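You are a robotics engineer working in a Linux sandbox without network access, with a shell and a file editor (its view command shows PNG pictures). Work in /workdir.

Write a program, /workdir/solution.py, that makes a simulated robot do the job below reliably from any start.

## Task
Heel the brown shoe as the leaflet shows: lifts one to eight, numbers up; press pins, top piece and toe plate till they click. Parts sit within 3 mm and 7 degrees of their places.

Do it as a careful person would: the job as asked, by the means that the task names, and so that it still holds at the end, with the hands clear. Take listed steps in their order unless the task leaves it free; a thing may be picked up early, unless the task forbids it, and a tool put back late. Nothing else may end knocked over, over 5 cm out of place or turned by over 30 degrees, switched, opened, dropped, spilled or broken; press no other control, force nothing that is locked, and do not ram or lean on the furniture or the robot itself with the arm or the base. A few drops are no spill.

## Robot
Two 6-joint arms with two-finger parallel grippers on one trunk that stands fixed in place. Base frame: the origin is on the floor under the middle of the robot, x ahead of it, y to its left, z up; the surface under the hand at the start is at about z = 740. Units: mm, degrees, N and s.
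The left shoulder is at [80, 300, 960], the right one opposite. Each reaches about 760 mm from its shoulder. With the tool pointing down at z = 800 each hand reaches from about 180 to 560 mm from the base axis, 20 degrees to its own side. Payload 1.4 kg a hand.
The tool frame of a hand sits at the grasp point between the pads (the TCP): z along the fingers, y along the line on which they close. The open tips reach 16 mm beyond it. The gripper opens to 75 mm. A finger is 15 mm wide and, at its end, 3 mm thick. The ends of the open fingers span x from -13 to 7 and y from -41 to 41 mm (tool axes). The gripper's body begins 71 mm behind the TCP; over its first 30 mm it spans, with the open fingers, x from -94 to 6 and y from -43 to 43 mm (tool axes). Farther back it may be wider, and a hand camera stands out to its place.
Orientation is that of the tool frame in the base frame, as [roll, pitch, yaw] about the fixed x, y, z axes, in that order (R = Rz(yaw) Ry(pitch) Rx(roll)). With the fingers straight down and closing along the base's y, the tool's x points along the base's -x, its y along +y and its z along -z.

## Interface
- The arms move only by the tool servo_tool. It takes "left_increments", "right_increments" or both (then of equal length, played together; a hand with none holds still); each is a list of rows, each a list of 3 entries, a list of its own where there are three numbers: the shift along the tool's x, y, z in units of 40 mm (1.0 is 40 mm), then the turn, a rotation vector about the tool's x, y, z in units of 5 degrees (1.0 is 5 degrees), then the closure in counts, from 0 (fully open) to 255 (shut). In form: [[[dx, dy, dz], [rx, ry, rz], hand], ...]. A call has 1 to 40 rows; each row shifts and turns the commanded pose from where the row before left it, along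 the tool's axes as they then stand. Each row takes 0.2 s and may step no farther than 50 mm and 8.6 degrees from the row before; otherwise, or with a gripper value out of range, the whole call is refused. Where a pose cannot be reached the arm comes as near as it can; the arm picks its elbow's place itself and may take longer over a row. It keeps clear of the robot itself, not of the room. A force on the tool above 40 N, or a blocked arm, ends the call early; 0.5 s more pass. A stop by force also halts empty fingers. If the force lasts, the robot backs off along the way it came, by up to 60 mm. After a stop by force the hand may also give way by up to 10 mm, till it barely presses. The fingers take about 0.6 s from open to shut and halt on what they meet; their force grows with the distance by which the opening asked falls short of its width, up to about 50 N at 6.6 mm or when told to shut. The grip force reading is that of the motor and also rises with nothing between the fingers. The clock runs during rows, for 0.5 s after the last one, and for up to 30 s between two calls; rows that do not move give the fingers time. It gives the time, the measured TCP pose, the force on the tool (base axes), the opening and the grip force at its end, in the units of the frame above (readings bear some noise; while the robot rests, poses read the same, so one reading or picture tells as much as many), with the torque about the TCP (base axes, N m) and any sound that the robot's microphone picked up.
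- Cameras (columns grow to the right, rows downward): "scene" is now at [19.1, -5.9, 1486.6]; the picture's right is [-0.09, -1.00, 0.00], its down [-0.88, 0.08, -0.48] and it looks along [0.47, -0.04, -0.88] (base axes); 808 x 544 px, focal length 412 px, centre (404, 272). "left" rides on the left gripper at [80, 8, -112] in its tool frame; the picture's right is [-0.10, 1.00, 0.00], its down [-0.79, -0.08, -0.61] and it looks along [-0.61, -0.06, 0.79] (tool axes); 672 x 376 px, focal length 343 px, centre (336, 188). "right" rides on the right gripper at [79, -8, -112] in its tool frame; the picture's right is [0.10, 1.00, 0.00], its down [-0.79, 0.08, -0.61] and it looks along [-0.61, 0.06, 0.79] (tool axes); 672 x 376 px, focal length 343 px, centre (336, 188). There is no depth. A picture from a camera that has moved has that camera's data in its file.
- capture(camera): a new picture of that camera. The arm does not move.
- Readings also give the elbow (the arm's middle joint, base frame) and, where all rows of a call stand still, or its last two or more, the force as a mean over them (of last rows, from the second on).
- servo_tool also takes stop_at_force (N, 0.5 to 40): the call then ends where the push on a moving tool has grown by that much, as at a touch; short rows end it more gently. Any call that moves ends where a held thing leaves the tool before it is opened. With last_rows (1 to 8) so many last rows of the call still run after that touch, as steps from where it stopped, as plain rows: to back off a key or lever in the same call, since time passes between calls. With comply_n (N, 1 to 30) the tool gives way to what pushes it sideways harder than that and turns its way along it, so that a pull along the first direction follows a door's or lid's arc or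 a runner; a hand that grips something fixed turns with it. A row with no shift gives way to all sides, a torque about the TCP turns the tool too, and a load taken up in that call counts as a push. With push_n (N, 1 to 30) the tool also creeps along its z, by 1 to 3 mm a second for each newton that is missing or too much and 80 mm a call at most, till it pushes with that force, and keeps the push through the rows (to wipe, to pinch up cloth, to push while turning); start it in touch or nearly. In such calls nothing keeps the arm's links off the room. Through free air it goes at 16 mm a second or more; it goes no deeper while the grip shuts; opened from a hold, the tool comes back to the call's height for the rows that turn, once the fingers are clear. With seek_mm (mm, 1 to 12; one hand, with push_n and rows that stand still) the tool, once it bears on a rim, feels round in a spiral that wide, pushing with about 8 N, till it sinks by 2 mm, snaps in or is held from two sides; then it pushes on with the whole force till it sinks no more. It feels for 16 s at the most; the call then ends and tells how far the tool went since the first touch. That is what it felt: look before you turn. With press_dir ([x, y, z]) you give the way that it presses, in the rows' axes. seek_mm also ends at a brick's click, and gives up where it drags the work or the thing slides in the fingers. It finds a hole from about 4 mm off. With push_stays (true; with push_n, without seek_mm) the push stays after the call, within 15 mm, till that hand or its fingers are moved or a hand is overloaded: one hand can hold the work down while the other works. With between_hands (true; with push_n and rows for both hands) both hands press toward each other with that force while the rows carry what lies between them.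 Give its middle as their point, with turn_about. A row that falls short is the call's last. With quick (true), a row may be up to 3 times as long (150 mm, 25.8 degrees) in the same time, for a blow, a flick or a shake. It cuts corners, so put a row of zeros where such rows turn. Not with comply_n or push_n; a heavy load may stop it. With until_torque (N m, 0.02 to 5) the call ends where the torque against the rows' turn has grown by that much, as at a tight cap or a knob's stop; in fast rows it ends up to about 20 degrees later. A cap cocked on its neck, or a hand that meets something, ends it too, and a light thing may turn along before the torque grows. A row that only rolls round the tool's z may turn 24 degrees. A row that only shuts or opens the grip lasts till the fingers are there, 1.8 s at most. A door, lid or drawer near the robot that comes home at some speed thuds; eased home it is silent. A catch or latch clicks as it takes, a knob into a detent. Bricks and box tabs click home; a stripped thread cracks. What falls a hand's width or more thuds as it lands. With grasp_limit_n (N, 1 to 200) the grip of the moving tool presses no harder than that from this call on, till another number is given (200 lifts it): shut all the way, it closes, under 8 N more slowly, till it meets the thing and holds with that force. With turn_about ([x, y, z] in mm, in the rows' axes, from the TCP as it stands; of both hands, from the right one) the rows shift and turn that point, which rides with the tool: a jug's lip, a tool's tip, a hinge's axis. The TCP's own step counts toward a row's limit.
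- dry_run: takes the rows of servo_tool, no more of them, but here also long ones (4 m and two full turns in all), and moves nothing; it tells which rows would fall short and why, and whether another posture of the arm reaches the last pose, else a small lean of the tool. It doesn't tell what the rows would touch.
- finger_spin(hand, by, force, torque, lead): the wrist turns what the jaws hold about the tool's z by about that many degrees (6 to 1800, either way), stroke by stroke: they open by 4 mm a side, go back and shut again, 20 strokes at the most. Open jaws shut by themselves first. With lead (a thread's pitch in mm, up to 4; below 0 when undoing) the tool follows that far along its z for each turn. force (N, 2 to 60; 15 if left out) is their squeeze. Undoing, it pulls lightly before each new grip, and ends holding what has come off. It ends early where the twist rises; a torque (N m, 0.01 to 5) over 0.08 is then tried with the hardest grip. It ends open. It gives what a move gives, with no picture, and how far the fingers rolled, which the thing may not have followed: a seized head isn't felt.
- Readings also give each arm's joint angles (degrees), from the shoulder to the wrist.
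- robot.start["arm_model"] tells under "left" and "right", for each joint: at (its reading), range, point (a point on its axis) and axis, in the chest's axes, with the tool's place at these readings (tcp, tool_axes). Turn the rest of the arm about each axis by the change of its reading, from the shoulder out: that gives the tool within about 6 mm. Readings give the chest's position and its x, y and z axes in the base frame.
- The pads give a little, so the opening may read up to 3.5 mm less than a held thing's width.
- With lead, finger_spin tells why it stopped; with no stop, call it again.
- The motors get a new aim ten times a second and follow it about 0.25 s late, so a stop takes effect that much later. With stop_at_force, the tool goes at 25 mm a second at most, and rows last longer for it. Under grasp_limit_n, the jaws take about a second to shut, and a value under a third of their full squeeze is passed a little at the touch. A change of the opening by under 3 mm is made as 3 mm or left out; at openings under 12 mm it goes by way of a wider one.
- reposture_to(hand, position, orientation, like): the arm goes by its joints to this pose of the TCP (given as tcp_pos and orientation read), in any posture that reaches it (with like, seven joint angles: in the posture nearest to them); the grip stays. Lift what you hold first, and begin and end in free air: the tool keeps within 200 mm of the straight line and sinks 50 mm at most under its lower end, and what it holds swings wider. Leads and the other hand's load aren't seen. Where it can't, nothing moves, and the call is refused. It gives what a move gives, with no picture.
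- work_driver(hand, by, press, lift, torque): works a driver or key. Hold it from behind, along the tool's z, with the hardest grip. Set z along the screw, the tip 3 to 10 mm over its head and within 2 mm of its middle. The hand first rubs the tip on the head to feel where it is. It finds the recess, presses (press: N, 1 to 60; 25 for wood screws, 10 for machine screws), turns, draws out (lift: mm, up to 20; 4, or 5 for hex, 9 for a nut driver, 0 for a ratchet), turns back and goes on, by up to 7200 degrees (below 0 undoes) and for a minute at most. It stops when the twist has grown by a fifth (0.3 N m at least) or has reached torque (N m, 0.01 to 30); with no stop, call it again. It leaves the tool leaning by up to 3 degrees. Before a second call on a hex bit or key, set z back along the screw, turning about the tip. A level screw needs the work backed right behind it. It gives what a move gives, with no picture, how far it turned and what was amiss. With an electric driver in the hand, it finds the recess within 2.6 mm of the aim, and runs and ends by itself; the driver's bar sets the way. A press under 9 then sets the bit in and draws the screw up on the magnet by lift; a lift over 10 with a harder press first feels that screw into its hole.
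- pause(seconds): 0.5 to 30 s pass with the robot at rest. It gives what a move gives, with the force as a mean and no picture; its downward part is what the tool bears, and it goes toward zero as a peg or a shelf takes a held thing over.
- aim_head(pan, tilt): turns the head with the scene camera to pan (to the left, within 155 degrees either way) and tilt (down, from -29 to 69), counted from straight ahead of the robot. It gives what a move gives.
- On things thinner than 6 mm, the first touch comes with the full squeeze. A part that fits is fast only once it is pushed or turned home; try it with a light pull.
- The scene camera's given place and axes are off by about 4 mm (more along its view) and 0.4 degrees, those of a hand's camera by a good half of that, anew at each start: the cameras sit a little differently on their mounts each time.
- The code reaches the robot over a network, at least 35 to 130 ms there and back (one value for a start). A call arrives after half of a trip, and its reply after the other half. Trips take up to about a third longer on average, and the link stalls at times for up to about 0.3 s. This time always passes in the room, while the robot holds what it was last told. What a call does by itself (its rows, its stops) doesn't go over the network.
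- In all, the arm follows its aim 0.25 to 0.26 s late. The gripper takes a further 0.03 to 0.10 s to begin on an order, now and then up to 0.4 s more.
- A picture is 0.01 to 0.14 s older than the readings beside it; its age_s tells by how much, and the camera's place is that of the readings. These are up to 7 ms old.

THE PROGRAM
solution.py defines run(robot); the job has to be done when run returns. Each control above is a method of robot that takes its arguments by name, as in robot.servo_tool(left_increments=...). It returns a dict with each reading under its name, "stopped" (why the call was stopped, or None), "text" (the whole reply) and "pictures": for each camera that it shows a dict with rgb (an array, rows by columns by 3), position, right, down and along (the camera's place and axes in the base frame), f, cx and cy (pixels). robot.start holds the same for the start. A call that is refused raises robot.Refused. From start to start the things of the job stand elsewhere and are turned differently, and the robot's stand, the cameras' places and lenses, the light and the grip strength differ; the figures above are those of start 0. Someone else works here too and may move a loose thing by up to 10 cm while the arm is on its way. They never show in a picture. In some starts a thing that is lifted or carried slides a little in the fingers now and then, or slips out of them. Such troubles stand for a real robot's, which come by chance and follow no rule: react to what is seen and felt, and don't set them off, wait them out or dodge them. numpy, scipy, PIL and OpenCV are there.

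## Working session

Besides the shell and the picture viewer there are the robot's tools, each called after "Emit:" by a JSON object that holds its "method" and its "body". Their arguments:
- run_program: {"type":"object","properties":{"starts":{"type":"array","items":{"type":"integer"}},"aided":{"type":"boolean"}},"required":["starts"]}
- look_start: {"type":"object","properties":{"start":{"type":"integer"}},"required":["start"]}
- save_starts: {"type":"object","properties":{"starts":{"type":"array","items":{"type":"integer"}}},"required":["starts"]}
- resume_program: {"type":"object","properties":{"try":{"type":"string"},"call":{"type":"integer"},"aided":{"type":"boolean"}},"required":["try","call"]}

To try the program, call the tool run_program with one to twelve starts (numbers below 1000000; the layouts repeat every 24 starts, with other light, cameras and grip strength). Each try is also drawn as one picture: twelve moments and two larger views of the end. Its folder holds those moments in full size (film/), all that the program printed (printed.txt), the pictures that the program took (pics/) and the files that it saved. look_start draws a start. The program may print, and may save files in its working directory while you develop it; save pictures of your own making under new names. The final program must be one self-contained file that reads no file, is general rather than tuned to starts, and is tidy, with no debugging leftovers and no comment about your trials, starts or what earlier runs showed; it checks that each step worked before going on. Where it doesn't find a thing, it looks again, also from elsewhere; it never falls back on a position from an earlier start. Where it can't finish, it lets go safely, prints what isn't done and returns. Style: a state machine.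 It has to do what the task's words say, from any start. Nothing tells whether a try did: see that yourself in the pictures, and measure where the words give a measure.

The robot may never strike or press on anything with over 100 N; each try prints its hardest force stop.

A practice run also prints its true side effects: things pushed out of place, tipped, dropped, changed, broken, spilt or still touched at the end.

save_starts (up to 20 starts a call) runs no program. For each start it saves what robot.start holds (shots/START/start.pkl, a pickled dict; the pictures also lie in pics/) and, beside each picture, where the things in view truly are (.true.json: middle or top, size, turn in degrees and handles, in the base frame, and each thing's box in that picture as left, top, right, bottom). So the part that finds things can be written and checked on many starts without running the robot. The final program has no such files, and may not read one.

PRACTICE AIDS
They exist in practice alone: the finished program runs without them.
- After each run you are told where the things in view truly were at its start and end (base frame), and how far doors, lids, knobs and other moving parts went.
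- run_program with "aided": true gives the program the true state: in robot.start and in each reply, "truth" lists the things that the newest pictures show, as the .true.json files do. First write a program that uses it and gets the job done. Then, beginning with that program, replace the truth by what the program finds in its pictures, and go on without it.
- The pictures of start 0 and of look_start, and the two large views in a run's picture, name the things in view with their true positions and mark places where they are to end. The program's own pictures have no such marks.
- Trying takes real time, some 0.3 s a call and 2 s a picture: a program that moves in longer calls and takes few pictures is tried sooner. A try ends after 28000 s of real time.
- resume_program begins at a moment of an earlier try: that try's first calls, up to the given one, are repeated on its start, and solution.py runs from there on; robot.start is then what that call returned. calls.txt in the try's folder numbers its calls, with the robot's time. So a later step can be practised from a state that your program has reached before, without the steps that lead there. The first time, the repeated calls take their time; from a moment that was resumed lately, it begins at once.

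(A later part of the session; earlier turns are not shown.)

```bash
cd /workdir; cat src/3_*.py src/4_*.py
```

```text
# ---------------------------------------------------------------- pictures

class Match(NamedTuple):
    """A shape fitted to a picture: its pose in the camera's frame, and how sure that is."""
    frame: np.ndarray
    spread: np.ndarray
    pull: np.ndarray = np.zeros(6)  # how much farther the picture alone would take it
    share: float = 1.0  # of the edges in view, those that were found
    seen: float = 1.0  # of all edges, those in view

    def better_than(self, share, seen):
        return self.share > share and self.seen > seen


class Picture:
    """A picture of a hand camera, in which shapes are searched for and fitted."""
    DIRECTIONS = 12
    FEWEST_POINTS = 16
    HAND_ROW = 0.77  # below this share of the rows a picture shows only the hand

    def __init__(self, shot):
        self.focal = shot["f"]
        self.centre = np.array([shot["cx"], shot["cy"]]) - 0.5
        colours = cv2.GaussianBlur(np.asarray(shot["rgb"], np.float32), (0, 0), 0.7)
        colours = colours[:int(len(colours) * self.HAND_ROW)]
        self.colours = colours * np.float32(150 / max(np.percentile(colours.mean(2), 75), 40))
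        self.size = np.array(colours.shape[1::-1])
        slopes = np.stack([cv2.Sobel(self.colours, -1, *order) for order in ((1, 0), (0, 1))], -1)
        strongest = (slopes ** 2).sum(-1).argmax(-1)
        slopes = np.take_along_axis(slopes, strongest[..., None, None], 2)[:, :, 0]
        whole = slopes.astype(np.int16)
        rows, columns = np.nonzero(cv2.Canny(whole[..., 0].copy(), whole[..., 1].copy(), 24, 44, L2gradient=True))
        self.edge_pixels = np.c_[columns, rows]
        self.edge_ways = unit(slopes[rows, columns][:, ::-1] * (-1, 1))
        self.edge_maps = self.direction_maps(self.edge_pixels, self.edge_ways, self.size, 2.0)

    def project(self, points):
        return points[..., :2] / np.maximum(points[..., 2:], 5) * self.focal + self.centre

    def on_level(self, camera, pixels, height):
        rays = np.c_[(pixels - self.centre) / self.focal, np.ones(len(pixels))] @ camera[:3, :3].T
        return camera[:2, 3] + rays[:, :2] * (height - camera[2, 3]) / np.minimum(rays[:, 2:], -0.05)

    def sample(self, pixels):
        pixels = pixels.astype(np.float32)
        return cv2.remap(self.colours, pixels[..., 0], pixels[..., 1], cv2.INTER_CUBIC,
                         borderMode=cv2.BORDER_REPLICATE)

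    def cover(self, hulls):
        """A mask of what the given convex bodies (in the camera's frame) hide."""
        mask = np.zeros(self.size[::-1], np.uint8)
        for hull in hulls:
            hull = hull[hull[:, 2] > 15]
            if len(hull) > 2:
                cv2.fillConvexPoly(mask, cv2.convexHull(self.project(hull).round().astype(np.int32)), 1)
        return cv2.dilate(mask, np.ones((9, 9), np.uint8))

    def shows(self, points, hidden):
        pixels = self.project(points)
        inside = (points[:, 2] > 40) & (pixels > 4).all(1) & (pixels < self.size - 5).all(1)
        columns, rows = np.clip(pixels, 0, self.size - 1).astype(int).T
        return inside & (hidden[rows, columns] == 0)

    def bins(self, ways):
        return np.round(heading(ways.T) / 180 * self.DIRECTIONS).astype(int) % self.DIRECTIONS

    def direction_maps(self, cells, ways, size, slack):
        """For each direction, a map of how near an edge of about that direction is."""
        inside = (cells >= 0).all(1) & (cells < size).all(1)
        maps = []
        for angle in np.arange(self.DIRECTIONS) * np.pi / self.DIRECTIONS:
            chosen = cells[inside & (np.abs(ways @ (np.cos(angle), np.sin(angle))) > 0.95)]
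            free = np.ones(size[::-1], np.uint8)
            free[chosen[:, 1], chosen[:, 0]] = 0
            distance = np.minimum(cv2.distanceTransform(free, cv2.DIST_L2, 3), 5 * slack)
            maps.append(np.exp(-0.5 * (distance / slack) ** 2))
        return np.array(maps, np.float32)

    def outline(self, shape, frame, hidden):
        """Visible edge points: pixels, directions, pixel change per step, and the share in view."""
        points, ways = shape.edges(inverse(frame)[:3, 3], self.focal)
        shown = self.shows(carry(frame, points), hidden)
        points, ways = points[shown], ways[shown]
        pixels = self.project(carry(frame, points))
        moves = [*np.eye(3), *(np.cross(axis, points) * RAD for axis in np.eye(3)), ways]
        change = np.stack([self.project(carry(frame, points + 0.01 * move)) - pixels for move in moves], -1)
        return pixels, unit(change[..., 6]), change[..., :6] * 100, shown.mean()

    def edge_offsets(self, pixels, ways, reach):
        """How far across each model edge the picture's edge lies, and whether there is one."""
        offsets = np.arange(-reach - 1, reach + 1.01, 0.5)
        across = pixels[:, None] + offsets[:, None] * (ways[:, None, ::-1] * (-1, 1))
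        profile = sum(self.sample(across + along * ways[:, None]) for along in (-1, 0, 1)) / 3
        slope = np.linalg.norm(profile[:, 2:] - profile[:, :-2], axis=2) / np.sqrt(3)
        before, here, after, offsets = slope[:, :-2], slope[:, 1:-1], slope[:, 2:], offsets[2:-2]
        worth = np.minimum(here, 10) * np.exp(-0.5 * (offsets / (0.6 * reach)) ** 2)
        worth *= (here >= before) & (here > after) & (here > 2.5)
        best = np.arange(len(pixels)), worth.argmax(1)
        bend = np.minimum(before[best] - 2 * here[best] + after[best], -1e-6)
        fine = np.clip(0.25 * (before[best] - after[best]) / bend, -0.25, 0.25)
        return offsets[best[1]] + fine, worth[best] > 0

    def best_shift(self, pixels, ways, spread):
        reach = int(min(3.5 * np.sqrt(spread.diagonal().max()) + 2, 45))
        maps = np.pad(self.edge_maps, ((0, 0), (reach, reach), (reach, reach)))
        span = 2 * reach + 1
        votes = sum(maps[way, row:row + span, column:column + span]
                    for (column, row), way in zip(pixels.round().astype(int), self.bins(ways)))
        shifts = np.mgrid[:span, :span][::-1].reshape(2, -1).T - reach
        oddness = (shifts @ np.linalg.inv(spread) * shifts).sum(1)
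        return shifts[(votes.ravel() / len(pixels) - 0.01 * oddness).argmax()]

    def fit(self, shape, expected, spread, hidden):
        """Fits the shape near the expected pose, whose covariance is spread."""
        pixels, _, change, _ = self.outline(shape, expected, hidden)
        if len(pixels) < self.FEWEST_POINTS:
            return None
        common = change.mean(0)
        wander = common @ spread @ common.T + 0.1 * np.eye(2)
        gain = spread @ common.T @ np.linalg.inv(wander)
        root = np.linalg.cholesky(spread - gain @ common @ spread + 1e-6 * np.eye(6))
        _, sizes, modes = np.linalg.svd(change.reshape(-1, 6) @ root / np.sqrt(len(pixels)), full_matrices=False)
        starts = itertools.product(*[(0, 1, -1, 2, -2)[:1 + 2 * int(size / 2.5)] for size in sizes[:2]])
        reaches = (7, 5, 4, 3, 2, 2) if sizes[0] > 4 else (5, 3, 2, 2) if sizes[0] > 1 else (3, 2, 2)
        best = None
        for start in sorted(starts, key=np.linalg.norm):
            moved = root @ (start @ modes[:2])
            pixels, ways, _, _ = self.outline(shape, expected @ step(moved), hidden)
            if len(pixels) >= self.FEWEST_POINTS:
                moved += gain @ self.best_shift(pixels, ways, wander)
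                match = self.refine(shape, expected, spread, hidden, moved, reaches)
                if match and not (best and best.share >= match.share):
                    best = match
                if best and best.share > 0.93:
                    break
        return best

    def refine(self, shape, expected, spread, hidden, moved, reaches):
        stiffness = np.linalg.inv(spread + 1e-6 * np.eye(6))
        for reach in reaches:
            pixels, ways, change, seen = self.outline(shape, expected @ step(moved), hidden)
            if len(pixels) < self.FEWEST_POINTS:
                return None
            misses, found = self.edge_offsets(pixels, ways, reach)
            slopes = np.einsum("ni,nij->nj", ways[:, ::-1] * (-1, 1), change)
            for scale in (reach / 2, reach / 4, reach / 5):
                weighted = slopes.T * found / (1 + (misses / scale) ** 2) / (reach / 4) ** 2
                better = np.linalg.solve(weighted @ slopes + stiffness, weighted @ misses - stiffness @ moved)
                moved, misses = moved + better, misses - slopes @ better
        frame = expected @ step(moved)
        noise = np.linalg.inv(weighted @ slopes + 1e-3 * np.eye(6))
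        depth = np.r_[inverse(frame)[:3, 3] * shape.size_doubt, 0, 0, 0]
        return Match(frame, noise + np.diag(shape.doubt ** 2) + np.outer(depth, depth), noise @ weighted @ misses,
                     (found & (np.abs(misses) < 0.9)).mean(), seen)

    def candidates(self, camera, hidden, shapes, height, cell, count=4):
        """For each shape, the likeliest poses in which it lies flat with its origin at that height."""
        free = hidden[self.edge_pixels[:, 1], self.edge_pixels[:, 0]] == 0
        pixels, onward = self.edge_pixels[free], (self.edge_pixels + self.edge_ways)[free]
        spots = self.on_level(camera, pixels, height)
        spots = spots[np.linalg.norm(spots - camera[:2, 3], axis=1) < 1.7 * (camera[2, 3] - height)]
        if len(spots) < 20:
            return [[] for _ in shapes]
        low, size = spots.min(0), (np.ptp(spots, axis=0) / cell).astype(int) + 1
        margin = int(max(np.linalg.norm(shape.size) for shape in shapes) / 2 / cell) + 2

        @functools.cache
        def maps_at(rise):
            spots = self.on_level(camera, pixels, height + rise)
            ways = unit(self.on_level(camera, onward, height + rise) - spots)
            maps = self.direction_maps(((spots - low) / cell).round().astype(int) + margin, ways, size + 2 * margin, 1)
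            return [*(maps - 0.7 * maps.mean(0)), -maps.max(0)]

        def votes(shape, rotation):
            chosen = np.linspace(0, len(shape.rim) - 1, 44).astype(int)
            points = np.vstack([shape.rim[chosen], shape.plain])
            kinds = [*self.bins(shape.rim_way[chosen] @ rotation.T)] + [-1] * len(shape.plain)
            cells = ((points - shape.middle) @ rotation[:2].T / cell).round().astype(int) + margin
            return sum(maps_at(12 * round(z / 12))[kind][y:y + size[1], x:x + size[0]]
                       for (x, y), kind, z in zip(cells, kinds, points[:, 2])) / len(chosen)

        turns = [turn(UP * angle) for angle in range(0, 360, 6)]
        results = []
        for shape in shapes:
            scores = np.array([votes(shape, rotation) for rotation in turns])
            best, found = scores.max(0), []
            while len(found) < count and best.max() > 0.15:
                y, x = np.unravel_index(best.argmax(), best.shape)
                middle = pose(turns[scores[:, y, x].argmax()], (*(low + np.array([x, y]) * cell), height))
                found.append(middle @ shift(*-shape.middle[:2]))
                cv2.circle(best, (int(x), int(y)), 6, 0, -1)
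            results.append(found)
        return results

    def number(self, frame):
        """The number on the lift at that pose, or None. Odd numbers are dark, even ones light."""
        y, x = np.mgrid[-8.5:9, 6.5:-7:-1]
        patches = [self.sample(self.project(carry(frame, np.dstack([x, y + middle, 0 * x])))).mean(2)
                   for middle in NUMERAL_Y]
        likeness = [max(((-1) ** number * cv2.matchTemplate(
            patch, cv2.GaussianBlur(numeral.astype(np.float32), (0, 0), 0.8), cv2.TM_CCOEFF_NORMED)).max()
            for patch in patches) for number, numeral in enumerate(NUMERALS, 1)]
        return int(np.argmax(likeness)) + 1 if max(likeness) > 0.7 else None

    def face(self, shape, frame, hidden):
        """What the top face of the shape shows: a lift's number, else its colour."""
        if isinstance(shape.face, int):
            return self.number(frame)
        points = carry(frame, np.vstack([shape.middle + share * (shape.rim - shape.middle) for share in (0.5, 0.8)]))
        points = points[self.shows(points, hidden)]
        if not len(points):
            return None
        red, green, blue = np.median(self.sample(self.project(points)[None])[0], axis=0)
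        if blue > 1.45 * red + 5:
            return "blue"
        if blue > 0.8 * red - 3:
            return "black" if green < 70 else "grey"
        if green < 0.66 * red:
            return "red"
        holes = carry(frame, np.reshape([ring.mean(0) for ring, _ in shape.marks], (-1, 3)))
        holes = self.project(holes[self.shows(holes, hidden)])
        return "tan, drilled" if len(holes) > 1 and self.sample(holes[None])[..., 0].max() < 0.85 * red else "tan"


# ---------------------------------------------------------------- arms and things, as estimated

class Chain:
    """The kinematics of one arm, as its readings give them."""

    def __init__(self, start, side):
        model = start["arm_model"][side]
        self.joints = [index for index, (low, high) in enumerate(model["range"]) if high > low]
        chest = pose(squared_up(start["chest axes"]), start["chest position"])
        self.zero, self.limits, points, axes = (
            np.array(model[key], float)[self.joints] for key in ("at", "range", "point", "axis"))
        self.points, self.axes = carry(chest, points), unit(axes @ chest[:3, :3].T)
        self.tool = chest @ pose(squared_up(model["tool_axes"]), model["tcp"])

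    def forward(self, angles):
        """The tool's pose, and its motion about the origin for one degree of each joint."""
        rotation, position, axes, points = np.eye(3), np.zeros(3), [], []
        for axis, point, angle in zip(self.axes, self.points, angles - self.zero):
            axes.append(rotation @ axis)
            points.append(rotation @ point + position)
            rotation = rotation @ turn(axis * angle)
            position = points[-1] - rotation @ point
        return pose(rotation, position) @ self.tool, np.c_[np.cross(points, axes) * RAD, axes].T

    def solve(self, goal, angles=None):
        """Joint angles for a pose of the tool, near the given ones, or None."""
        if angles is None:
            angles = np.r_[heading(goal[:3, 3] - 150 * goal[:3, 2] - self.points[0]) * self.axes[0, 2], self.zero[1:]]
        for _ in range(25):
            tool, motion = self.forward(angles)
            miss = step_between(tool, goal)
            if np.abs(miss).max() < 0.005:
                return angles
            weights = np.array([1, 1, 1, 4, 4, 4])
            slopes = adjoint(inverse(tool)) @ motion * weights[:, None]
            change = np.linalg.solve(slopes.T @ slopes + 0.01 * np.eye(6), slopes.T @ (miss * weights))
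            angles = angles + change * min(1, 25 / np.abs(change).max())
        return None


class Filter:
    """A Kalman filter over all unknown errors."""

    def __init__(self):
        self.values, self.spread = np.zeros(0), np.zeros((0, 0))
< truncated lines 270-273 >
...self.values, self.spread = np.pad(self.values, (0, len(doubts))), np.pad(self.spread, (0, len(doubts)))
        self.fade(slots, 0, doubts)
        return slots

    def fade(self, slots, kept, doubts):
        """Keeps that share of what is known about the slots and adds new doubt."""
        kept = np.broadcast_to(kept, len(doubts))
        self.values[slots] *= kept
        self.spread[slots] *= kept[:, None]
        self.spread[:, slots] *= kept
        self.spread[slots, slots] += np.diag(np.square(doubts))

    def relation(self, viewer, body):
        """The body's pose in the viewer's frame, and how it steps with each unknown."""
        (origin, origin_slopes), (frame, slopes) = viewer.estimate(), body.estimate()
        return inverse(origin) @ frame, adjoint(inverse(frame)) @ (slopes - origin_slopes)

    def learn(self, camera, body, match, most_oddness=40):
        """Takes in a match unless it is at odds with what is known."""
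        before = self.values.copy()
        for _ in range(3):
            frame, slopes = self.relation(camera, body)
            news = step_between(frame, match.frame) + match.pull + slopes @ (self.values - before)
            weight = np.linalg.inv(slopes @ self.spread @ slopes.T + match.spread)
            gain = self.spread @ slopes.T @ weight
            self.values = before + gain @ news
        if news @ weight @ news > most_oddness:
            self.values = before
            return False
        self.spread -= gain @ slopes @ self.spread
        self.spread = (self.spread + self.spread.T) / 2
        return True

    def estimate(self):
        """The room itself, as the parent of all that lies free."""
        return np.eye(4), np.zeros((6, len(self.values)))


class Body:
    """Something with an uncertain pose on a parent: the room, a hand or another body."""

    def __init__(self, knowledge, name, shape):
        self.knowledge, self.name, self.shape = knowledge, name, shape
        self.slots = knowledge.add(np.zeros(6))
        self.parent = self.local = self.last_seen = None

    def put(self, parent, local, doubts):
        self.parent, self.local = parent, local
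        self.knowledge.fade(self.slots, 0, doubts)

    def loosen(self, doubts):
        self.knowledge.fade(self.slots, 1, doubts)

    def forget(self):
        """Gives up its place, and only remembers where to begin a search."""
        self.parent, self.last_seen = None, self.frame

    def hand_to(self, parent, doubts):
        """Leaves the body where it is, but lets it ride with another parent from now on."""
        knowledge = self.knowledge
        mapping = np.eye(len(knowledge.values))
        self.local, mapping[self.slots] = knowledge.relation(parent, self)
        self.parent = parent
        knowledge.values[self.slots] = 0
        knowledge.spread = mapping @ knowledge.spread @ mapping.T
        self.loosen(doubts)

    def estimate(self):
        if not self.parent:
            return self.last_seen, self.knowledge.estimate()[1]
        origin, slopes = self.parent.estimate()
        frame = origin @ self.local @ step(self.knowledge.values[self.slots])
        slopes[:, self.slots] += adjoint(frame)
        return frame, slopes

    @property
    def frame(self):
        return self.estimate()[0]

    @property
    def located(self):
        return self.parent.located if isinstance(self.parent, Body) else self.parent is not None


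class Hand:
    """Where a hand truly is: its readings, with joint offsets, sag, slack and a shifted base."""
    SLACK = np.array([0.15, 0.1, 0.1, 0.15, 0.15, 0.15])

    def __init__(self, knowledge, start, side):
        self.knowledge, self.name, self.shape = knowledge, side, Fingers()
        self.chain = Chain(start, side)
        self.offsets = knowledge.add([0.6, 1.5, 1.5, 3.5, 1.5, 2.0])
        self.sag = knowledge.add([0, 0.8, 1.2, 1.5, 1.0, 1.5])
        self.slack = knowledge.add(self.SLACK)
        self.base = knowledge.add([12, 8, 10])
        self.read(start)
        self.last_angles = self.angles
        shot = start["pictures"][side]
        lens = pose(squared_up([shot["right"], shot["down"], shot["along"]]), shot["position"])
        self.camera = Body(knowledge, "camera", None)
        self.camera.put(self, inverse(self.reading) @ lens, [1.4, 1.4, 2.7, 0.25, 0.25, 0.25])

    def read(self, reply):
        position, (roll, pitch, yaw), angles = (np.array(reply[f"{self.name}_{key}"], float).tolist()
                                                for key in ("tcp_pos", "orientation", "joint angles"))
        self.posture = {"position": position, "orientation": [roll, pitch, yaw], "like": angles}
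        self.reading = shift(*position) @ spin(z=yaw) @ spin(y=pitch) @ spin(x=roll)
        angles = np.array(angles)[self.chain.joints]
        solved = self.chain.solve(self.reading, angles)
        self.angles = angles if solved is None else solved
        self.opening = self.shape.opening = reply[self.name + "_opening"]

    def drift(self):
        """The slack in the joints changes as they move."""
        moved = np.abs(self.angles - self.last_angles)
        lost = np.full(6, 0.01 + (np.linalg.norm(moved) / 25) ** 2)
        lost[0] += 0.03 + 2 * moved[0]
        kept = np.exp(-lost)
        self.knowledge.fade(self.slack, kept, self.SLACK * np.sqrt(1 - kept ** 2))
        self.last_angles = self.angles

    def loosen(self):
        """Lets the next pictures correct what has been learned about the arm."""
        self.knowledge.fade(self.offsets, 1, [0.2, 0.4, 0.4, 0.8, 0.4, 0.5])
        self.knowledge.fade(self.base, 1, [3, 3, 3])

    def levers(self, angles):
        tool, motion = self.chain.forward(angles)
        return (adjoint(shift(*-tool[:3, 3])) @ motion)[2] / 7

    def joint_errors(self, levers):
        values = self.knowledge.values
        return values[self.offsets] + values[self.slack] + values[self.sag] * levers

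    def estimate(self, angles=None):
        angles = self.angles if angles is None else angles
        levers = self.levers(angles)
        tool, motion = self.chain.forward(angles + self.joint_errors(levers))
        base = shift(*self.knowledge.values[self.base])
        slopes = np.zeros((6, len(self.knowledge.values)))
        slopes[:, self.offsets] = slopes[:, self.slack] = adjoint(base) @ motion
        slopes[:, self.sag] = slopes[:, self.offsets] * levers
        slopes[:3, self.base] = np.eye(3)
        return base @ tool, slopes

    @property
    def frame(self):
        return self.estimate()[0]

    def angles_for(self, goal):
        """The readings at which the tool truly has that pose, or None."""
        angles = self.chain.solve(shift(*-self.knowledge.values[self.base]) @ goal)
        if angles is None:
            return None
        rough = angles - self.joint_errors(self.levers(angles))
        return angles - self.joint_errors(self.levers(rough))


class Search(NamedTuple):
    """Which things to look for, at what height over the board, and how exactly."""
    things: list
    height: float
    height_doubt: float = 0.5
    lean: float = 0.2
    cell: float = 2.0
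    camera_tip: float = 0.0


class World:
    """All the things of the job, and how pictures tell where they are."""

    def __init__(self):
        self.room = Filter()
        self.things = {name: Body(self.room, name, shape) for name, shape in SHAPES.items()}
        self.shoe, self.block = self.things["shoe"], self.things["block"]
        self.buried = set()

    def known(self):
        return [thing for thing in self.things.values() if thing.located and thing not in self.buried]

    def hidden(self, hand, picture, body):
        """A mask of what hides the body: the fingers and all things that reach higher."""
        def top(thing):
            return thing.frame[2, 3] if thing is self.shoe else carry(thing.frame, thing.shape.corners)[:, 2].max()

        front = []
        if body is not hand:
            level = top(body) + 2
            front = [thing for thing in self.things.values() if thing.located and top(thing) > level]
            if body.parent is not hand or body.name in PINS:
                front.append(hand)
        view = inverse(hand.camera.frame)
        return picture.cover([carry(view @ other.frame, hull) for other in front for hull in other.shape.hulls()])

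    def expected(self, hand, body):
        """The body's pose in the camera's frame, and its covariance."""
        frame, slopes = self.room.relation(hand.camera, body)
        return frame, slopes @ self.room.spread @ slopes.T

    def match(self, hand, picture, body):
        return picture.fit(body.shape, *self.expected(hand, body), self.hidden(hand, picture, body))

    def track(self, hand, picture, body, least=None):
        """Looks for the body where it is expected; tells whether it is there.
        The less its place is known, the more of it has to be seen."""
        if not least:
            vague = np.trace(self.expected(hand, body)[1][:3, :3]) > 6 ** 2
            least = (0.78, 0.3) if vague else (0.6, 0.1 if body is self.shoe else 0.2)
        match = self.match(hand, picture, body)
        return bool(match and match.better_than(*least) and self.room.learn(hand.camera, body, match))

    def follow(self, hand, picture, body):
        """Looks for a body that may have slid or tipped a little; tells whether it is found."""
        before = self.room.spread.copy()
        for share in (0.3, 1):
            body.loosen(share * self.play_of(body))
            if self.track(hand, picture, body, (0.73, 0.25)):
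                return True
        self.room.spread = before
        return False

    def play_of(self, body):
        """How far a body may slide and turn unnoticed, by what holds it."""
        if body.parent is self.room:
            return np.array([6, 6, 0.2 if body is self.shoe else 4, 0.3, 0.3, 5])
        if isinstance(body.parent, Hand):
            return np.array([5, 5, 4, 10, 10, 0] if body.name in PINS else [1, 5, 3, 12, 4, 5])
        return np.array([0.5, 0.5, 4, 3, 3, 0] if body.name in PINS else [1, 1, 10, 5, 5, 3])

    def track_all(self, hand, picture, watched=()):
        """Tracks the things in view, first those that are most in view. Gives those that were found.
        What merely lies about, and is not watched, counts only where it shows clearly."""
        view, nothing = inverse(hand.camera.frame), picture.cover([])
        shown = {thing: picture.shows(carry(view @ thing.frame, thing.shape.corners), nothing).mean()
                 for thing in self.known()
                 if np.linalg.norm((view @ thing.frame)[:3, 3]) < (260 if thing.name in PINS else 450)}
        order = sorted(shown, key=lambda thing: (thing.parent is not self.room, -shown[thing]))
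        least = {thing: (0.8, 0.5) for thing in order if thing.parent is self.room and thing not in (self.shoe, *watched)}
        return [thing for thing in order if shown[thing] and self.track(hand, picture, thing, least.get(thing))]

    def stack(self):
        return [self.things[name] for name in LIFTS if self.things[name].parent is self.shoe]

    def jostle(self):
        """After a touch the shoe may have shifted, and its pins may lean with the lifts on them."""
        self.shoe.loosen([1, 1, 0, 0, 0, 0.5])
        stack = self.stack()
        height = len(stack) * LIFT_PITCH
        self.buried = set(stack[:-1])
        if stack:
            stack[-1].put(self.shoe, shift(z=height), [1.5, 1.5, 0.3, 0.4, 0.4, 5])
        for name, x in zip(PINS, (-HOLE_X, HOLE_X)):
            pin = self.things[name]
            if pin.parent is self.shoe:
                pin.put(self.shoe, shift(x, 0, -PIN_DEPTH), [0.1, 0.1, 0.3, 1.1, 1.1, 0])
                pin.shape.sunk = PIN_DEPTH + height
                if stack:
                    play = adjoint(shift(z=pin.shape.sunk)) * [0.25, 0.25, 50, 50, 50, 1000]
                    self.room.learn(stack[-1], pin, Match(shift(x, 0, -pin.shape.sunk), play @ play.T))

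    def pin_tops(self):
        """How the tops of the two pins are shifted and turned on the shoe."""
        first, second = (carry(inverse(self.shoe.frame) @ self.things[name].frame, PIN_LENGTH * UP) for name in PINS)
        return shift(*(first + second)[:2] / 2) @ spin(z=heading(second - first))

    def may_lie_at(self, thing, frame):
        """Whether nothing that could pass for the thing is in that place, such as the dark stand."""
        if thing.shape.face in ("black", "grey") and not (
                self.shoe.parent and (np.abs((inverse(self.shoe.frame) @ frame)[:3, 3] - STAND[0]) > STAND[1]).any()):
            return False
        return all(np.linalg.norm((other.frame - frame)[:3, 3]) > 15 for other in self.known()
                   if other.parent is self.room and other is not self.block)

    def verify(self, hand, picture, thing, guess, doubts):
        """Takes the guessed place of a flat thing if its outline and face are seen there."""
        thing.put(self.room, guess, doubts)
        match, hidden = self.match(hand, picture, thing), self.hidden(hand, picture, thing)
        thing.parent = None
        least = 0.72 if thing.name in LIFTS else 0.87 if thing is self.shoe else 0.8
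        if not (match and match.better_than(least, 0.65) and self.may_lie_at(thing, guess)
                and picture.face(thing.shape, match.frame, hidden) == thing.shape.face):
            return False
        thing.put(self.room, guess, [40, 40, *doubts[2:5], 15])
        if not self.room.learn(hand.camera, thing, match, 20):
            thing.parent = None
        return thing.parent is not None

    def discover(self, hand, picture):
        """Searches the whole picture for the flat things whose places are not known.
        A part that has been lost may also lie askew, or up on the shoe."""
        parts = [self.things[name] for name in (*LIFTS, "top piece", "toe plate")]
        lost = [part for part in parts if part.last_seen is not None]
        searches = [*(Search([self.shoe], SEAT_HEIGHT, cell=5, camera_tip=tip) for tip in (0, 2, -2, 4, -4)),
                    Search(parts, 11, 6), Search([self.block], BLOCK_HEIGHT),
                    *(Search(lost, height, 7, 14) for height in (10, 20, *SEAT_HEIGHT + np.array([12, 28, 42])))]
        hidden = picture.cover([carry(inverse(hand.camera.frame) @ hand.frame, hull) for hull in hand.shape.hulls()])
        for things, height, height_doubt, lean, cell, camera_tip in searches:
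            things = [thing for thing in things if not thing.parent]
            if things:
                guesses = picture.candidates(hand.camera.frame @ spin(x=camera_tip), hidden,
                                             [thing.shape for thing in things], BOARD_Z + height, cell)
                for thing, frames in zip(things, guesses):
                    any(self.verify(hand, picture, thing, frame, [cell, cell, height_doubt, lean, lean, 5])
                        for frame in frames)
```

```bash
cd /workdir; cat src/5_*.py src/6_*.py
```

```text
# ---------------------------------------------------------------- moving an arm

class Setback(Exception):
    """A step did not work out."""


class Missing(Setback):
    """A thing is not where it was expected."""

    def __init__(self, thing, how="not where it was expected"):
        super().__init__(f"the {thing.name} is {how}")
        self.thing = thing


class DeadEnd(Setback):
    """Another try would not help."""


def raised(frame, height):
    return shift(z=height) @ frame


def hand_pose(point, yaw, tilt):
    """The tool's pose with the fingertips at the point, leaning forward by tilt toward yaw."""
    return shift(*point) @ spin(z=yaw) @ spin(y=180 - tilt) @ shift(*-FINGERTIP)


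class Arm(Hand):
    """Moves a hand whose joints are soft and stick: far, finely, and with a given force."""
    STIFFNESS = np.array([80, 80, 80, 10, 10, 10]) * RAD  # N m for each degree
    STICKING = np.array([0.3, 0.9, -0.9, 0.6, 0.45, 0.45])  # lead at which a joint breaks loose
    DROOP = np.array([0, 0.15, 0.22, 0, 0, 0])
    SHAKE = (2, -1.8, 1.6, -1.45, 1.3, -1.15, 1, -0.85, 0)
    SHOULDER = np.eye(6)[1]

    def __init__(self, robot, knowledge, side):
        super().__init__(knowledge, robot.start, side)
        self.robot = robot
        self.aim, self.aim_angles = self.reading, self.angles
        self.astray = False  # after a stop, the aim is known only roughly
        self.wrist_lead = 8.5  # the robot takes a wrist that lags much more as blocked
        self.closure = 0
        self.clicks = 0
        self.outward = np.sign(self.chain.points[0][1])
        self.berth = 250  # how far to its side the hand waits while the other one works

    def comfort(self, angles):
        """Degrees to spare before a joint's limit, a stretched elbow, or the camera meeting the trunk."""
        if angles is None:
            return -np.inf
        low, high = self.chain.limits.T
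        x, _, z = (self.chain.forward(angles)[0] @ self.camera.local)[:3, 3]
        off_trunk = max(x - 190, min(x - 135, z - 870))
        return min((angles - low).min(), (high - angles).min(), angles[2] - 32, 5 + off_trunk / 2)

    def facing(self, frame):
        """The yaw at which the hand points from its shoulder to that place."""
        return heading(frame[:3, 3] - self.chain.points[0])

    def send(self, frames, **options):
        """Aims at the poses in turn; tells whether all of them were played."""
        rows = []
        for frame in frames:
            count = int(np.ceil(max(np.linalg.norm(step_between(self.aim, frame).reshape(2, 3), axis=1) / (48, 8.4))))
            for left in range(max(count, 1), 0, -1):
                change = step_between(self.aim, frame) / left
                change = np.r_[change[:3].round(1), change[3:].round(2)]  # as fine as the robot takes it
                rows.append([(change[:3] / 40).tolist(), (change[3:] / 5).tolist(), self.closure])
                self.aim = self.aim @ step(change)
        for first in range(0, len(rows), 40):
            try:
                reply = self.robot.servo_tool(**{self.name + "_increments": rows[first:first + 40]}, **options)
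            except self.robot.Refused as refusal:
                raise DeadEnd(f"a move was refused ({refusal})") from refusal
            self.read(reply)
            self.clicks += sum(str(reply.get("heard")).count(sound) for sound in ("snap", "click"))
            if reply["stopped"] or "out of reach" in reply["text"]:
                self.aim, self.aim_angles, self.astray = self.reading, self.angles, True
                return False
        return True

    def renew_aim(self):
        """In free air, makes the present pose the robot's aim."""
        with contextlib.suppress(self.robot.Refused):
            reply = self.robot.reposture_to(hand=self.name, **self.posture)
            self.aim, self.aim_angles, self.astray = self.reading, self.angles, False
            self.read(reply)

    def play(self, path, **options):
        self.aim_angles = path[-1]
        if not self.send([self.chain.forward(angles)[0] for angles in path], **options):
            raise Setback("the arm was stopped")

    def line(self, start, end, pace=38):
        """Joint angles from start to end, about pace millimetres of the tool apart."""
        change = step_between(self.chain.forward(start)[0], self.chain.forward(end)[0]).reshape(2, 3)
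        count = int(max(np.linalg.norm(change, axis=1) * (1, 5)) / pace) + 1
        return list(np.linspace(start, end, count + 1)[1:])

    def settle(self, goal, shaken=range(6), by_way_of=()):
        """Brings the joints to the goal. A fading shake frees those named from their friction."""
        way = np.zeros(6) if len(by_way_of) else goal - self.angles
        shaken = np.isin(range(6), shaken)
        aim = goal - self.DROOP + np.where(shaken, 0, 0.9 * np.abs(self.STICKING) * np.sign(way))
        self.play([*by_way_of] + [aim - way * max(0, 0.7 - 0.25 * index) + self.STICKING * shaken * size
                                  for index, size in enumerate(self.SHAKE)])

    def approach(self, goal, spot, leeway, rounds=3):
        """Brings the spot (a frame on the tool) to the goal, with as few joints as will do it."""
        for _ in range(rounds):
            frame, slopes = self.estimate()
            miss = step_between(frame @ spot, goal) / leeway
            if np.abs(miss).max() < 1:
                return
            slopes = adjoint(inverse(frame @ spot)) @ slopes[:, self.offsets] / np.array(leeway)[:, None]
            for joints in ([3, 4, 5], [2, 3, 4, 5], [1, 2, 3, 4, 5], [0, 2, 3, 4, 5], [0, 1, 2, 3, 4, 5]):
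                part = slopes[:, joints]
                change = np.linalg.solve(part.T @ part + 0.003 * np.eye(len(joints)), part.T @ miss)
                if np.abs(miss - part @ change).max() < 0.6:
                    break
            angles = self.angles.copy()
            angles[joints] += change
            self.settle(angles, [j for j in joints if j != 1 or abs(angles[1] - self.angles[1]) < 0.6])

    def swung(self, frame, height):
        """Where a frame on the hand gets to when the shoulder alone raises it by that height."""
        motion = adjoint(inverse(frame)) @ self.estimate()[1][:, self.offsets] @ self.SHOULDER
        return frame @ step(motion * height / (frame[2, :3] @ motion[:3]))

    def swing(self, height):
        """Raises or lowers the hand gently by its shoulder alone, which keeps it true sideways.
        Gives the height that is still missing, as when something is in the way."""
        lever = 7 * self.levers(self.angles)[1]
        way, aim = np.sign(height / lever), self.angles - self.DROOP
        goal, lead = self.angles[1] + height / lever, self.STICKING[1]
        for _ in range(3):
            aim[1] = goal - self.DROOP[1] + way * lead
            self.play([aim - self.SHOULDER * (goal - self.angles[1]) * share for share in (0.6, 0.3, 0)])
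            missing = way * (goal - self.angles[1])
            if missing < 0.12 or lead > 1.5:
                break
            lead += missing
        return missing * abs(lever)

    def bear(self, force):
        """Lets the fingertips push down with that force, slanted outward if the wrist needs relief."""
        frame, slopes = self.estimate()
        leads = (adjoint(shift(*-carry(frame, FINGERTIP))) @ slopes[:, self.offsets])[:3] / RAD / 1000 / self.STIFFNESS
        down, outward = -force * UP @ leads, turn(UP * self.facing(frame))[:, 0] @ leads
        lead = down - outward * max(down[3] - self.wrist_lead, 0) / outward[3]
        self.play(self.line(self.aim_angles, self.angles - self.DROOP + lead, 15))

    def push(self, most):
        """Pushes down harder and harder, up to that force, and eases off. Tells whether it clicked."""
        before, start = self.clicks, self.frame
        try:
            for force in range(4, most + 1, 4):
                clicked = self.clicks > before
                self.bear(force)
                if clicked or np.linalg.norm((self.frame - start)[:2, 3]) > 6 + 0.35 * force:
                    break
            self.bear(force / 3)
        except Setback:
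            self.wrist_lead *= 0.8
        self.bear(0)
        return self.clicks > before

    def grip(self, opening, **options):
        self.closure = int(round(255 * (1 - np.clip(opening / 75, 0, 1))))
        self.play([self.aim_angles], **options)


# ---------------------------------------------------------------- getting about and looking

class Bench:
    """Both arms over the board: free ways for them, and looking for things."""
    BODY = np.array([*itertools.product((-95, -45, 7), (-44, 0, 44), (-71, -100)),
                     *itertools.product((-74, -14), (-30, 30), (-140, -180)),
                     *itertools.product((65, 98), (-25, 25), (-95, -125))], float)
    FINGER_BACKS = [(x, 24, z) for x, z in ((7, -56), (-20, -56), (-45, -56), (-70, -70), (-94, -85))]
    CLEAR = 20.0
    # Where the left hand looks from (x, y, z, yaw, tilt); the right one mirrors it.
    FIRST_VIEWS = [(430, 200, 960, -10, 5), (300, 50, 950, 0, 0), (440, 90, 980, -15, 10)]
    MORE_VIEWS = [(400, 20, 1010, -10, 10), (480, 120, 1000, -25, 20), (330, 230, 960, 0, 0), (270, 120, 950, 0, 0)]

    def __init__(self, robot):
        self.robot = robot
        self.world = World()
        self.things, self.shoe, self.block = self.world.things, self.world.shoe, self.world.block
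        self.pins = [self.things[name] for name in PINS]
        self.arms = [Arm(robot, self.world.room, side) for side in ("left", "right")]
        self.parked = set()

    def load(self, arm):
        return next((thing for thing in self.things.values() if thing.parent is arm), None)

    def other(self, arm):
        return self.arms[arm is self.arms[0]]

    def bulk(self, opening):
        """Points on the hand, without the fingers' ends."""
        return np.vstack([self.BODY, *both_fingers(self.FINGER_BACKS, opening)])

    def room_for(self, points):
        """A function that tells how far these points of the tool, at a pose, are from all obstacles."""
        ways = np.array([turn(UP * angle)[:, 0] for angle in range(0, 360, 15)] + [UP])
        obstacles = [] if self.shoe.frame is None else [carry(self.shoe.frame, self.shoe.shape.outline + 9 * UP)]
        obstacles += [carry(pin.frame, pin.shape.corners) for pin in self.pins if pin.parent is self.block]
        extents = [(obstacle @ ways.T).max(0) for obstacle in obstacles]

        def room(frame):
            along = carry(frame, points) @ ways.T
            return min([along[:, -1].min() - BOARD_Z - 17, *((along - extent).max(1).min() for extent in extents)])
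        return room

    def way_out(self, arm, angles, room):
        """Joint angles that lead straight up from the given ones until the hand is clear."""
        path, frame = [angles], arm.estimate(angles)[0]
        while room(frame) < self.CLEAR + 5 and len(path) < 16:
            higher = arm.angles_for(raised(frame, 15))
            if arm.comfort(higher) < 2:
                higher = path[-1] - 2 * arm.SHOULDER
            path.append(higher)
            frame = arm.estimate(higher)[0]
        return path

    def route(self, arm, goal):
        """Joint angles that lead over all obstacles to the goal angles."""
        load = self.load(arm)
        room = self.room_for(np.vstack([self.bulk(arm.opening), *both_fingers(FINGER_HULL, arm.opening),
                                        carry(load.local, load.shape.corners) if load else FINGERTIP]))
        out, back = self.way_out(arm, arm.angles, room), self.way_out(arm, goal, room)
        least_comfort = min(7, arm.comfort(out[-1]), arm.comfort(back[-1])) - 1

        @functools.cache
        def free(start, end):
            return all(room(arm.estimate(angles)[0]) > self.CLEAR and arm.comfort(angles) >= least_comfort
                       for angles in arm.line(np.array(start), np.array(end), 20))

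        bends = [np.array([0, -back_by, fold * back_by, 0, 0, 0])
                 for back_by in (0, 6, 12, 18, 25, 33) for fold in (0, 0.6)]
        for first, second in sorted(itertools.product(bends[1:], repeat=2), key=lambda pair: np.abs(pair).sum()):
            stops = [out[-1], out[-1] + first, back[-1] + second, back[-1]]
            legs = [(start, end) for start, end in zip(stops, stops[1:]) if np.any(start != end)]
            if all(free(tuple(start), tuple(end)) for start, end in legs):
                return out[1:] + [angles for leg in legs for angles in arm.line(*leg)] + back[::-1]
        raise Setback("there is no free way for the hand")

    def choose_berths(self):
        """Each hand waits at its side, but not beyond the things, where furniture may stand."""
        for arm in self.arms:
            extent = max((arm.outward * thing.frame[1, 3] for thing in self.world.known()), default=0)
            arm.berth = np.clip(extent - 25, 200, 350)
        self.parked.clear()

    def park(self, arm):
        if arm not in self.parked:
            arm.play(self.route(arm, arm.angles_for(hand_pose((290, arm.outward * arm.berth, 960), 0, 10))))
            self.parked.add(arm)

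    def travel(self, arm, goal, exactly=False):
        """Takes the tool to the goal pose, with the other arm out of the way."""
        angles = None if goal is None else arm.angles_for(goal)
        if arm.comfort(angles) < 1:
            raise Setback("the place is out of reach")
        self.park(self.other(arm))
        self.parked.discard(arm)
        if exactly:
            arm.settle(angles, by_way_of=self.route(arm, angles))
        else:
            arm.play(self.route(arm, angles))
        if arm.astray:
            arm.renew_aim()

    def picture(self, arm):
        arm.drift()
        return Picture(self.robot.capture(camera=arm.name)["pictures"][arm.name])

    def expect(self, arm, *things):
        """Takes a picture and learns from it. The things named have to be about where they were."""
        load = self.load(arm)
        if load:
            load.loosen([0.15, 0.15, 0.15, 0.4, 0.4, 0.4])
        picture = self.picture(arm)
        seen = self.world.track_all(arm, picture, things)
        seen += [thing.parent for thing in seen if thing.name not in PINS]
        for thing in things:
            if thing not in seen and not self.world.follow(arm, picture, thing):
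                raise Missing(thing)
        return picture

    def mistrust(self, thing):
        """The thing was not seen in its place, so it has moved, or the arms' errors are misjudged."""
        for arm in self.arms:
            arm.loosen()
        if thing.parent is self.block:
            self.block.forget()
        elif thing.parent not in self.arms:
            thing.forget()

    def viewpoint(self, arm, point, yaw, tilt=0):
        """A pose with the fingertips at the point, tilted no more than the reach demands."""
        poses = (hand_pose(point, yaw, more) for more in range(tilt, 56, 4))
        return next((frame for frame in poses if arm.comfort(arm.angles_for(frame)) > 5), None)

    def view_of(self, arm, point, distance, yaw=0):
        """A pose from which the camera sees the point beyond the fingertips, at that distance."""
        spot = shift(*-carry(arm.camera.local, distance * unit(np.array([0, -0.22, 1]))))
        poses = (pose(hand_pose(point, yaw, tilt)[:3, :3], point) @ spot for tilt in range(4, 56, 4))
        return next((frame for frame in poses if arm.comfort(arm.angles_for(frame)) > 10), None)

    def study(self, arm, picture):
        """Learns from the picture and searches it for all flat things whose places are not known."""
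        self.world.track(arm, picture, arm)
        self.world.track_all(arm, picture)
        self.world.discover(arm, picture)

    def scan(self, arm, point, yaw=0, tilt=0):
        frame = self.viewpoint(arm, point, yaw, tilt)
        if frame is not None:
            self.travel(arm, frame)
            self.study(arm, self.picture(arm))

    def rise(self):
        """Studies the first pictures and lifts both hands from where they stand."""
        for arm in self.arms:
            self.study(arm, Picture(self.robot.start["pictures"][arm.name]))
            higher = self.viewpoint(arm, carry(arm.frame, FINGERTIP) + (-30, 0, 90), 0)
            arm.play(arm.line(arm.angles, arm.angles_for(higher)))
        self.choose_berths()

    def sweep(self, views, wanted=()):
        """Looks over the board from those views with each hand, or until all wanted things are found."""
        for arm in self.arms[::-1]:
            for x, y, z, yaw, tilt in views:
                if not (wanted and all(thing.parent for thing in wanted)):
                    self.scan(arm, (x, arm.outward * y, z), arm.outward * yaw, tilt)

    def search(self, thing):
        """Looks for a thing around the place where it was last seen, then everywhere."""
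        if thing.frame is not None:
            x, y = (thing.frame @ shift(*thing.shape.middle))[:2, 3]
            arm = max(self.arms, key=lambda arm: arm.outward * y)
            for ahead, aside, z in ((-50, 0, 960), (-120, -70, 960), (10, -50, 980)):
                if not thing.parent:
                    out = min(arm.outward * y + aside, arm.berth + 25)
                    self.scan(arm, (x + ahead, arm.outward * out, z))
        self.sweep(self.FIRST_VIEWS + self.MORE_VIEWS, [thing])
        if not thing.parent:
            raise DeadEnd(f"the {thing.name} is nowhere to be seen")
```

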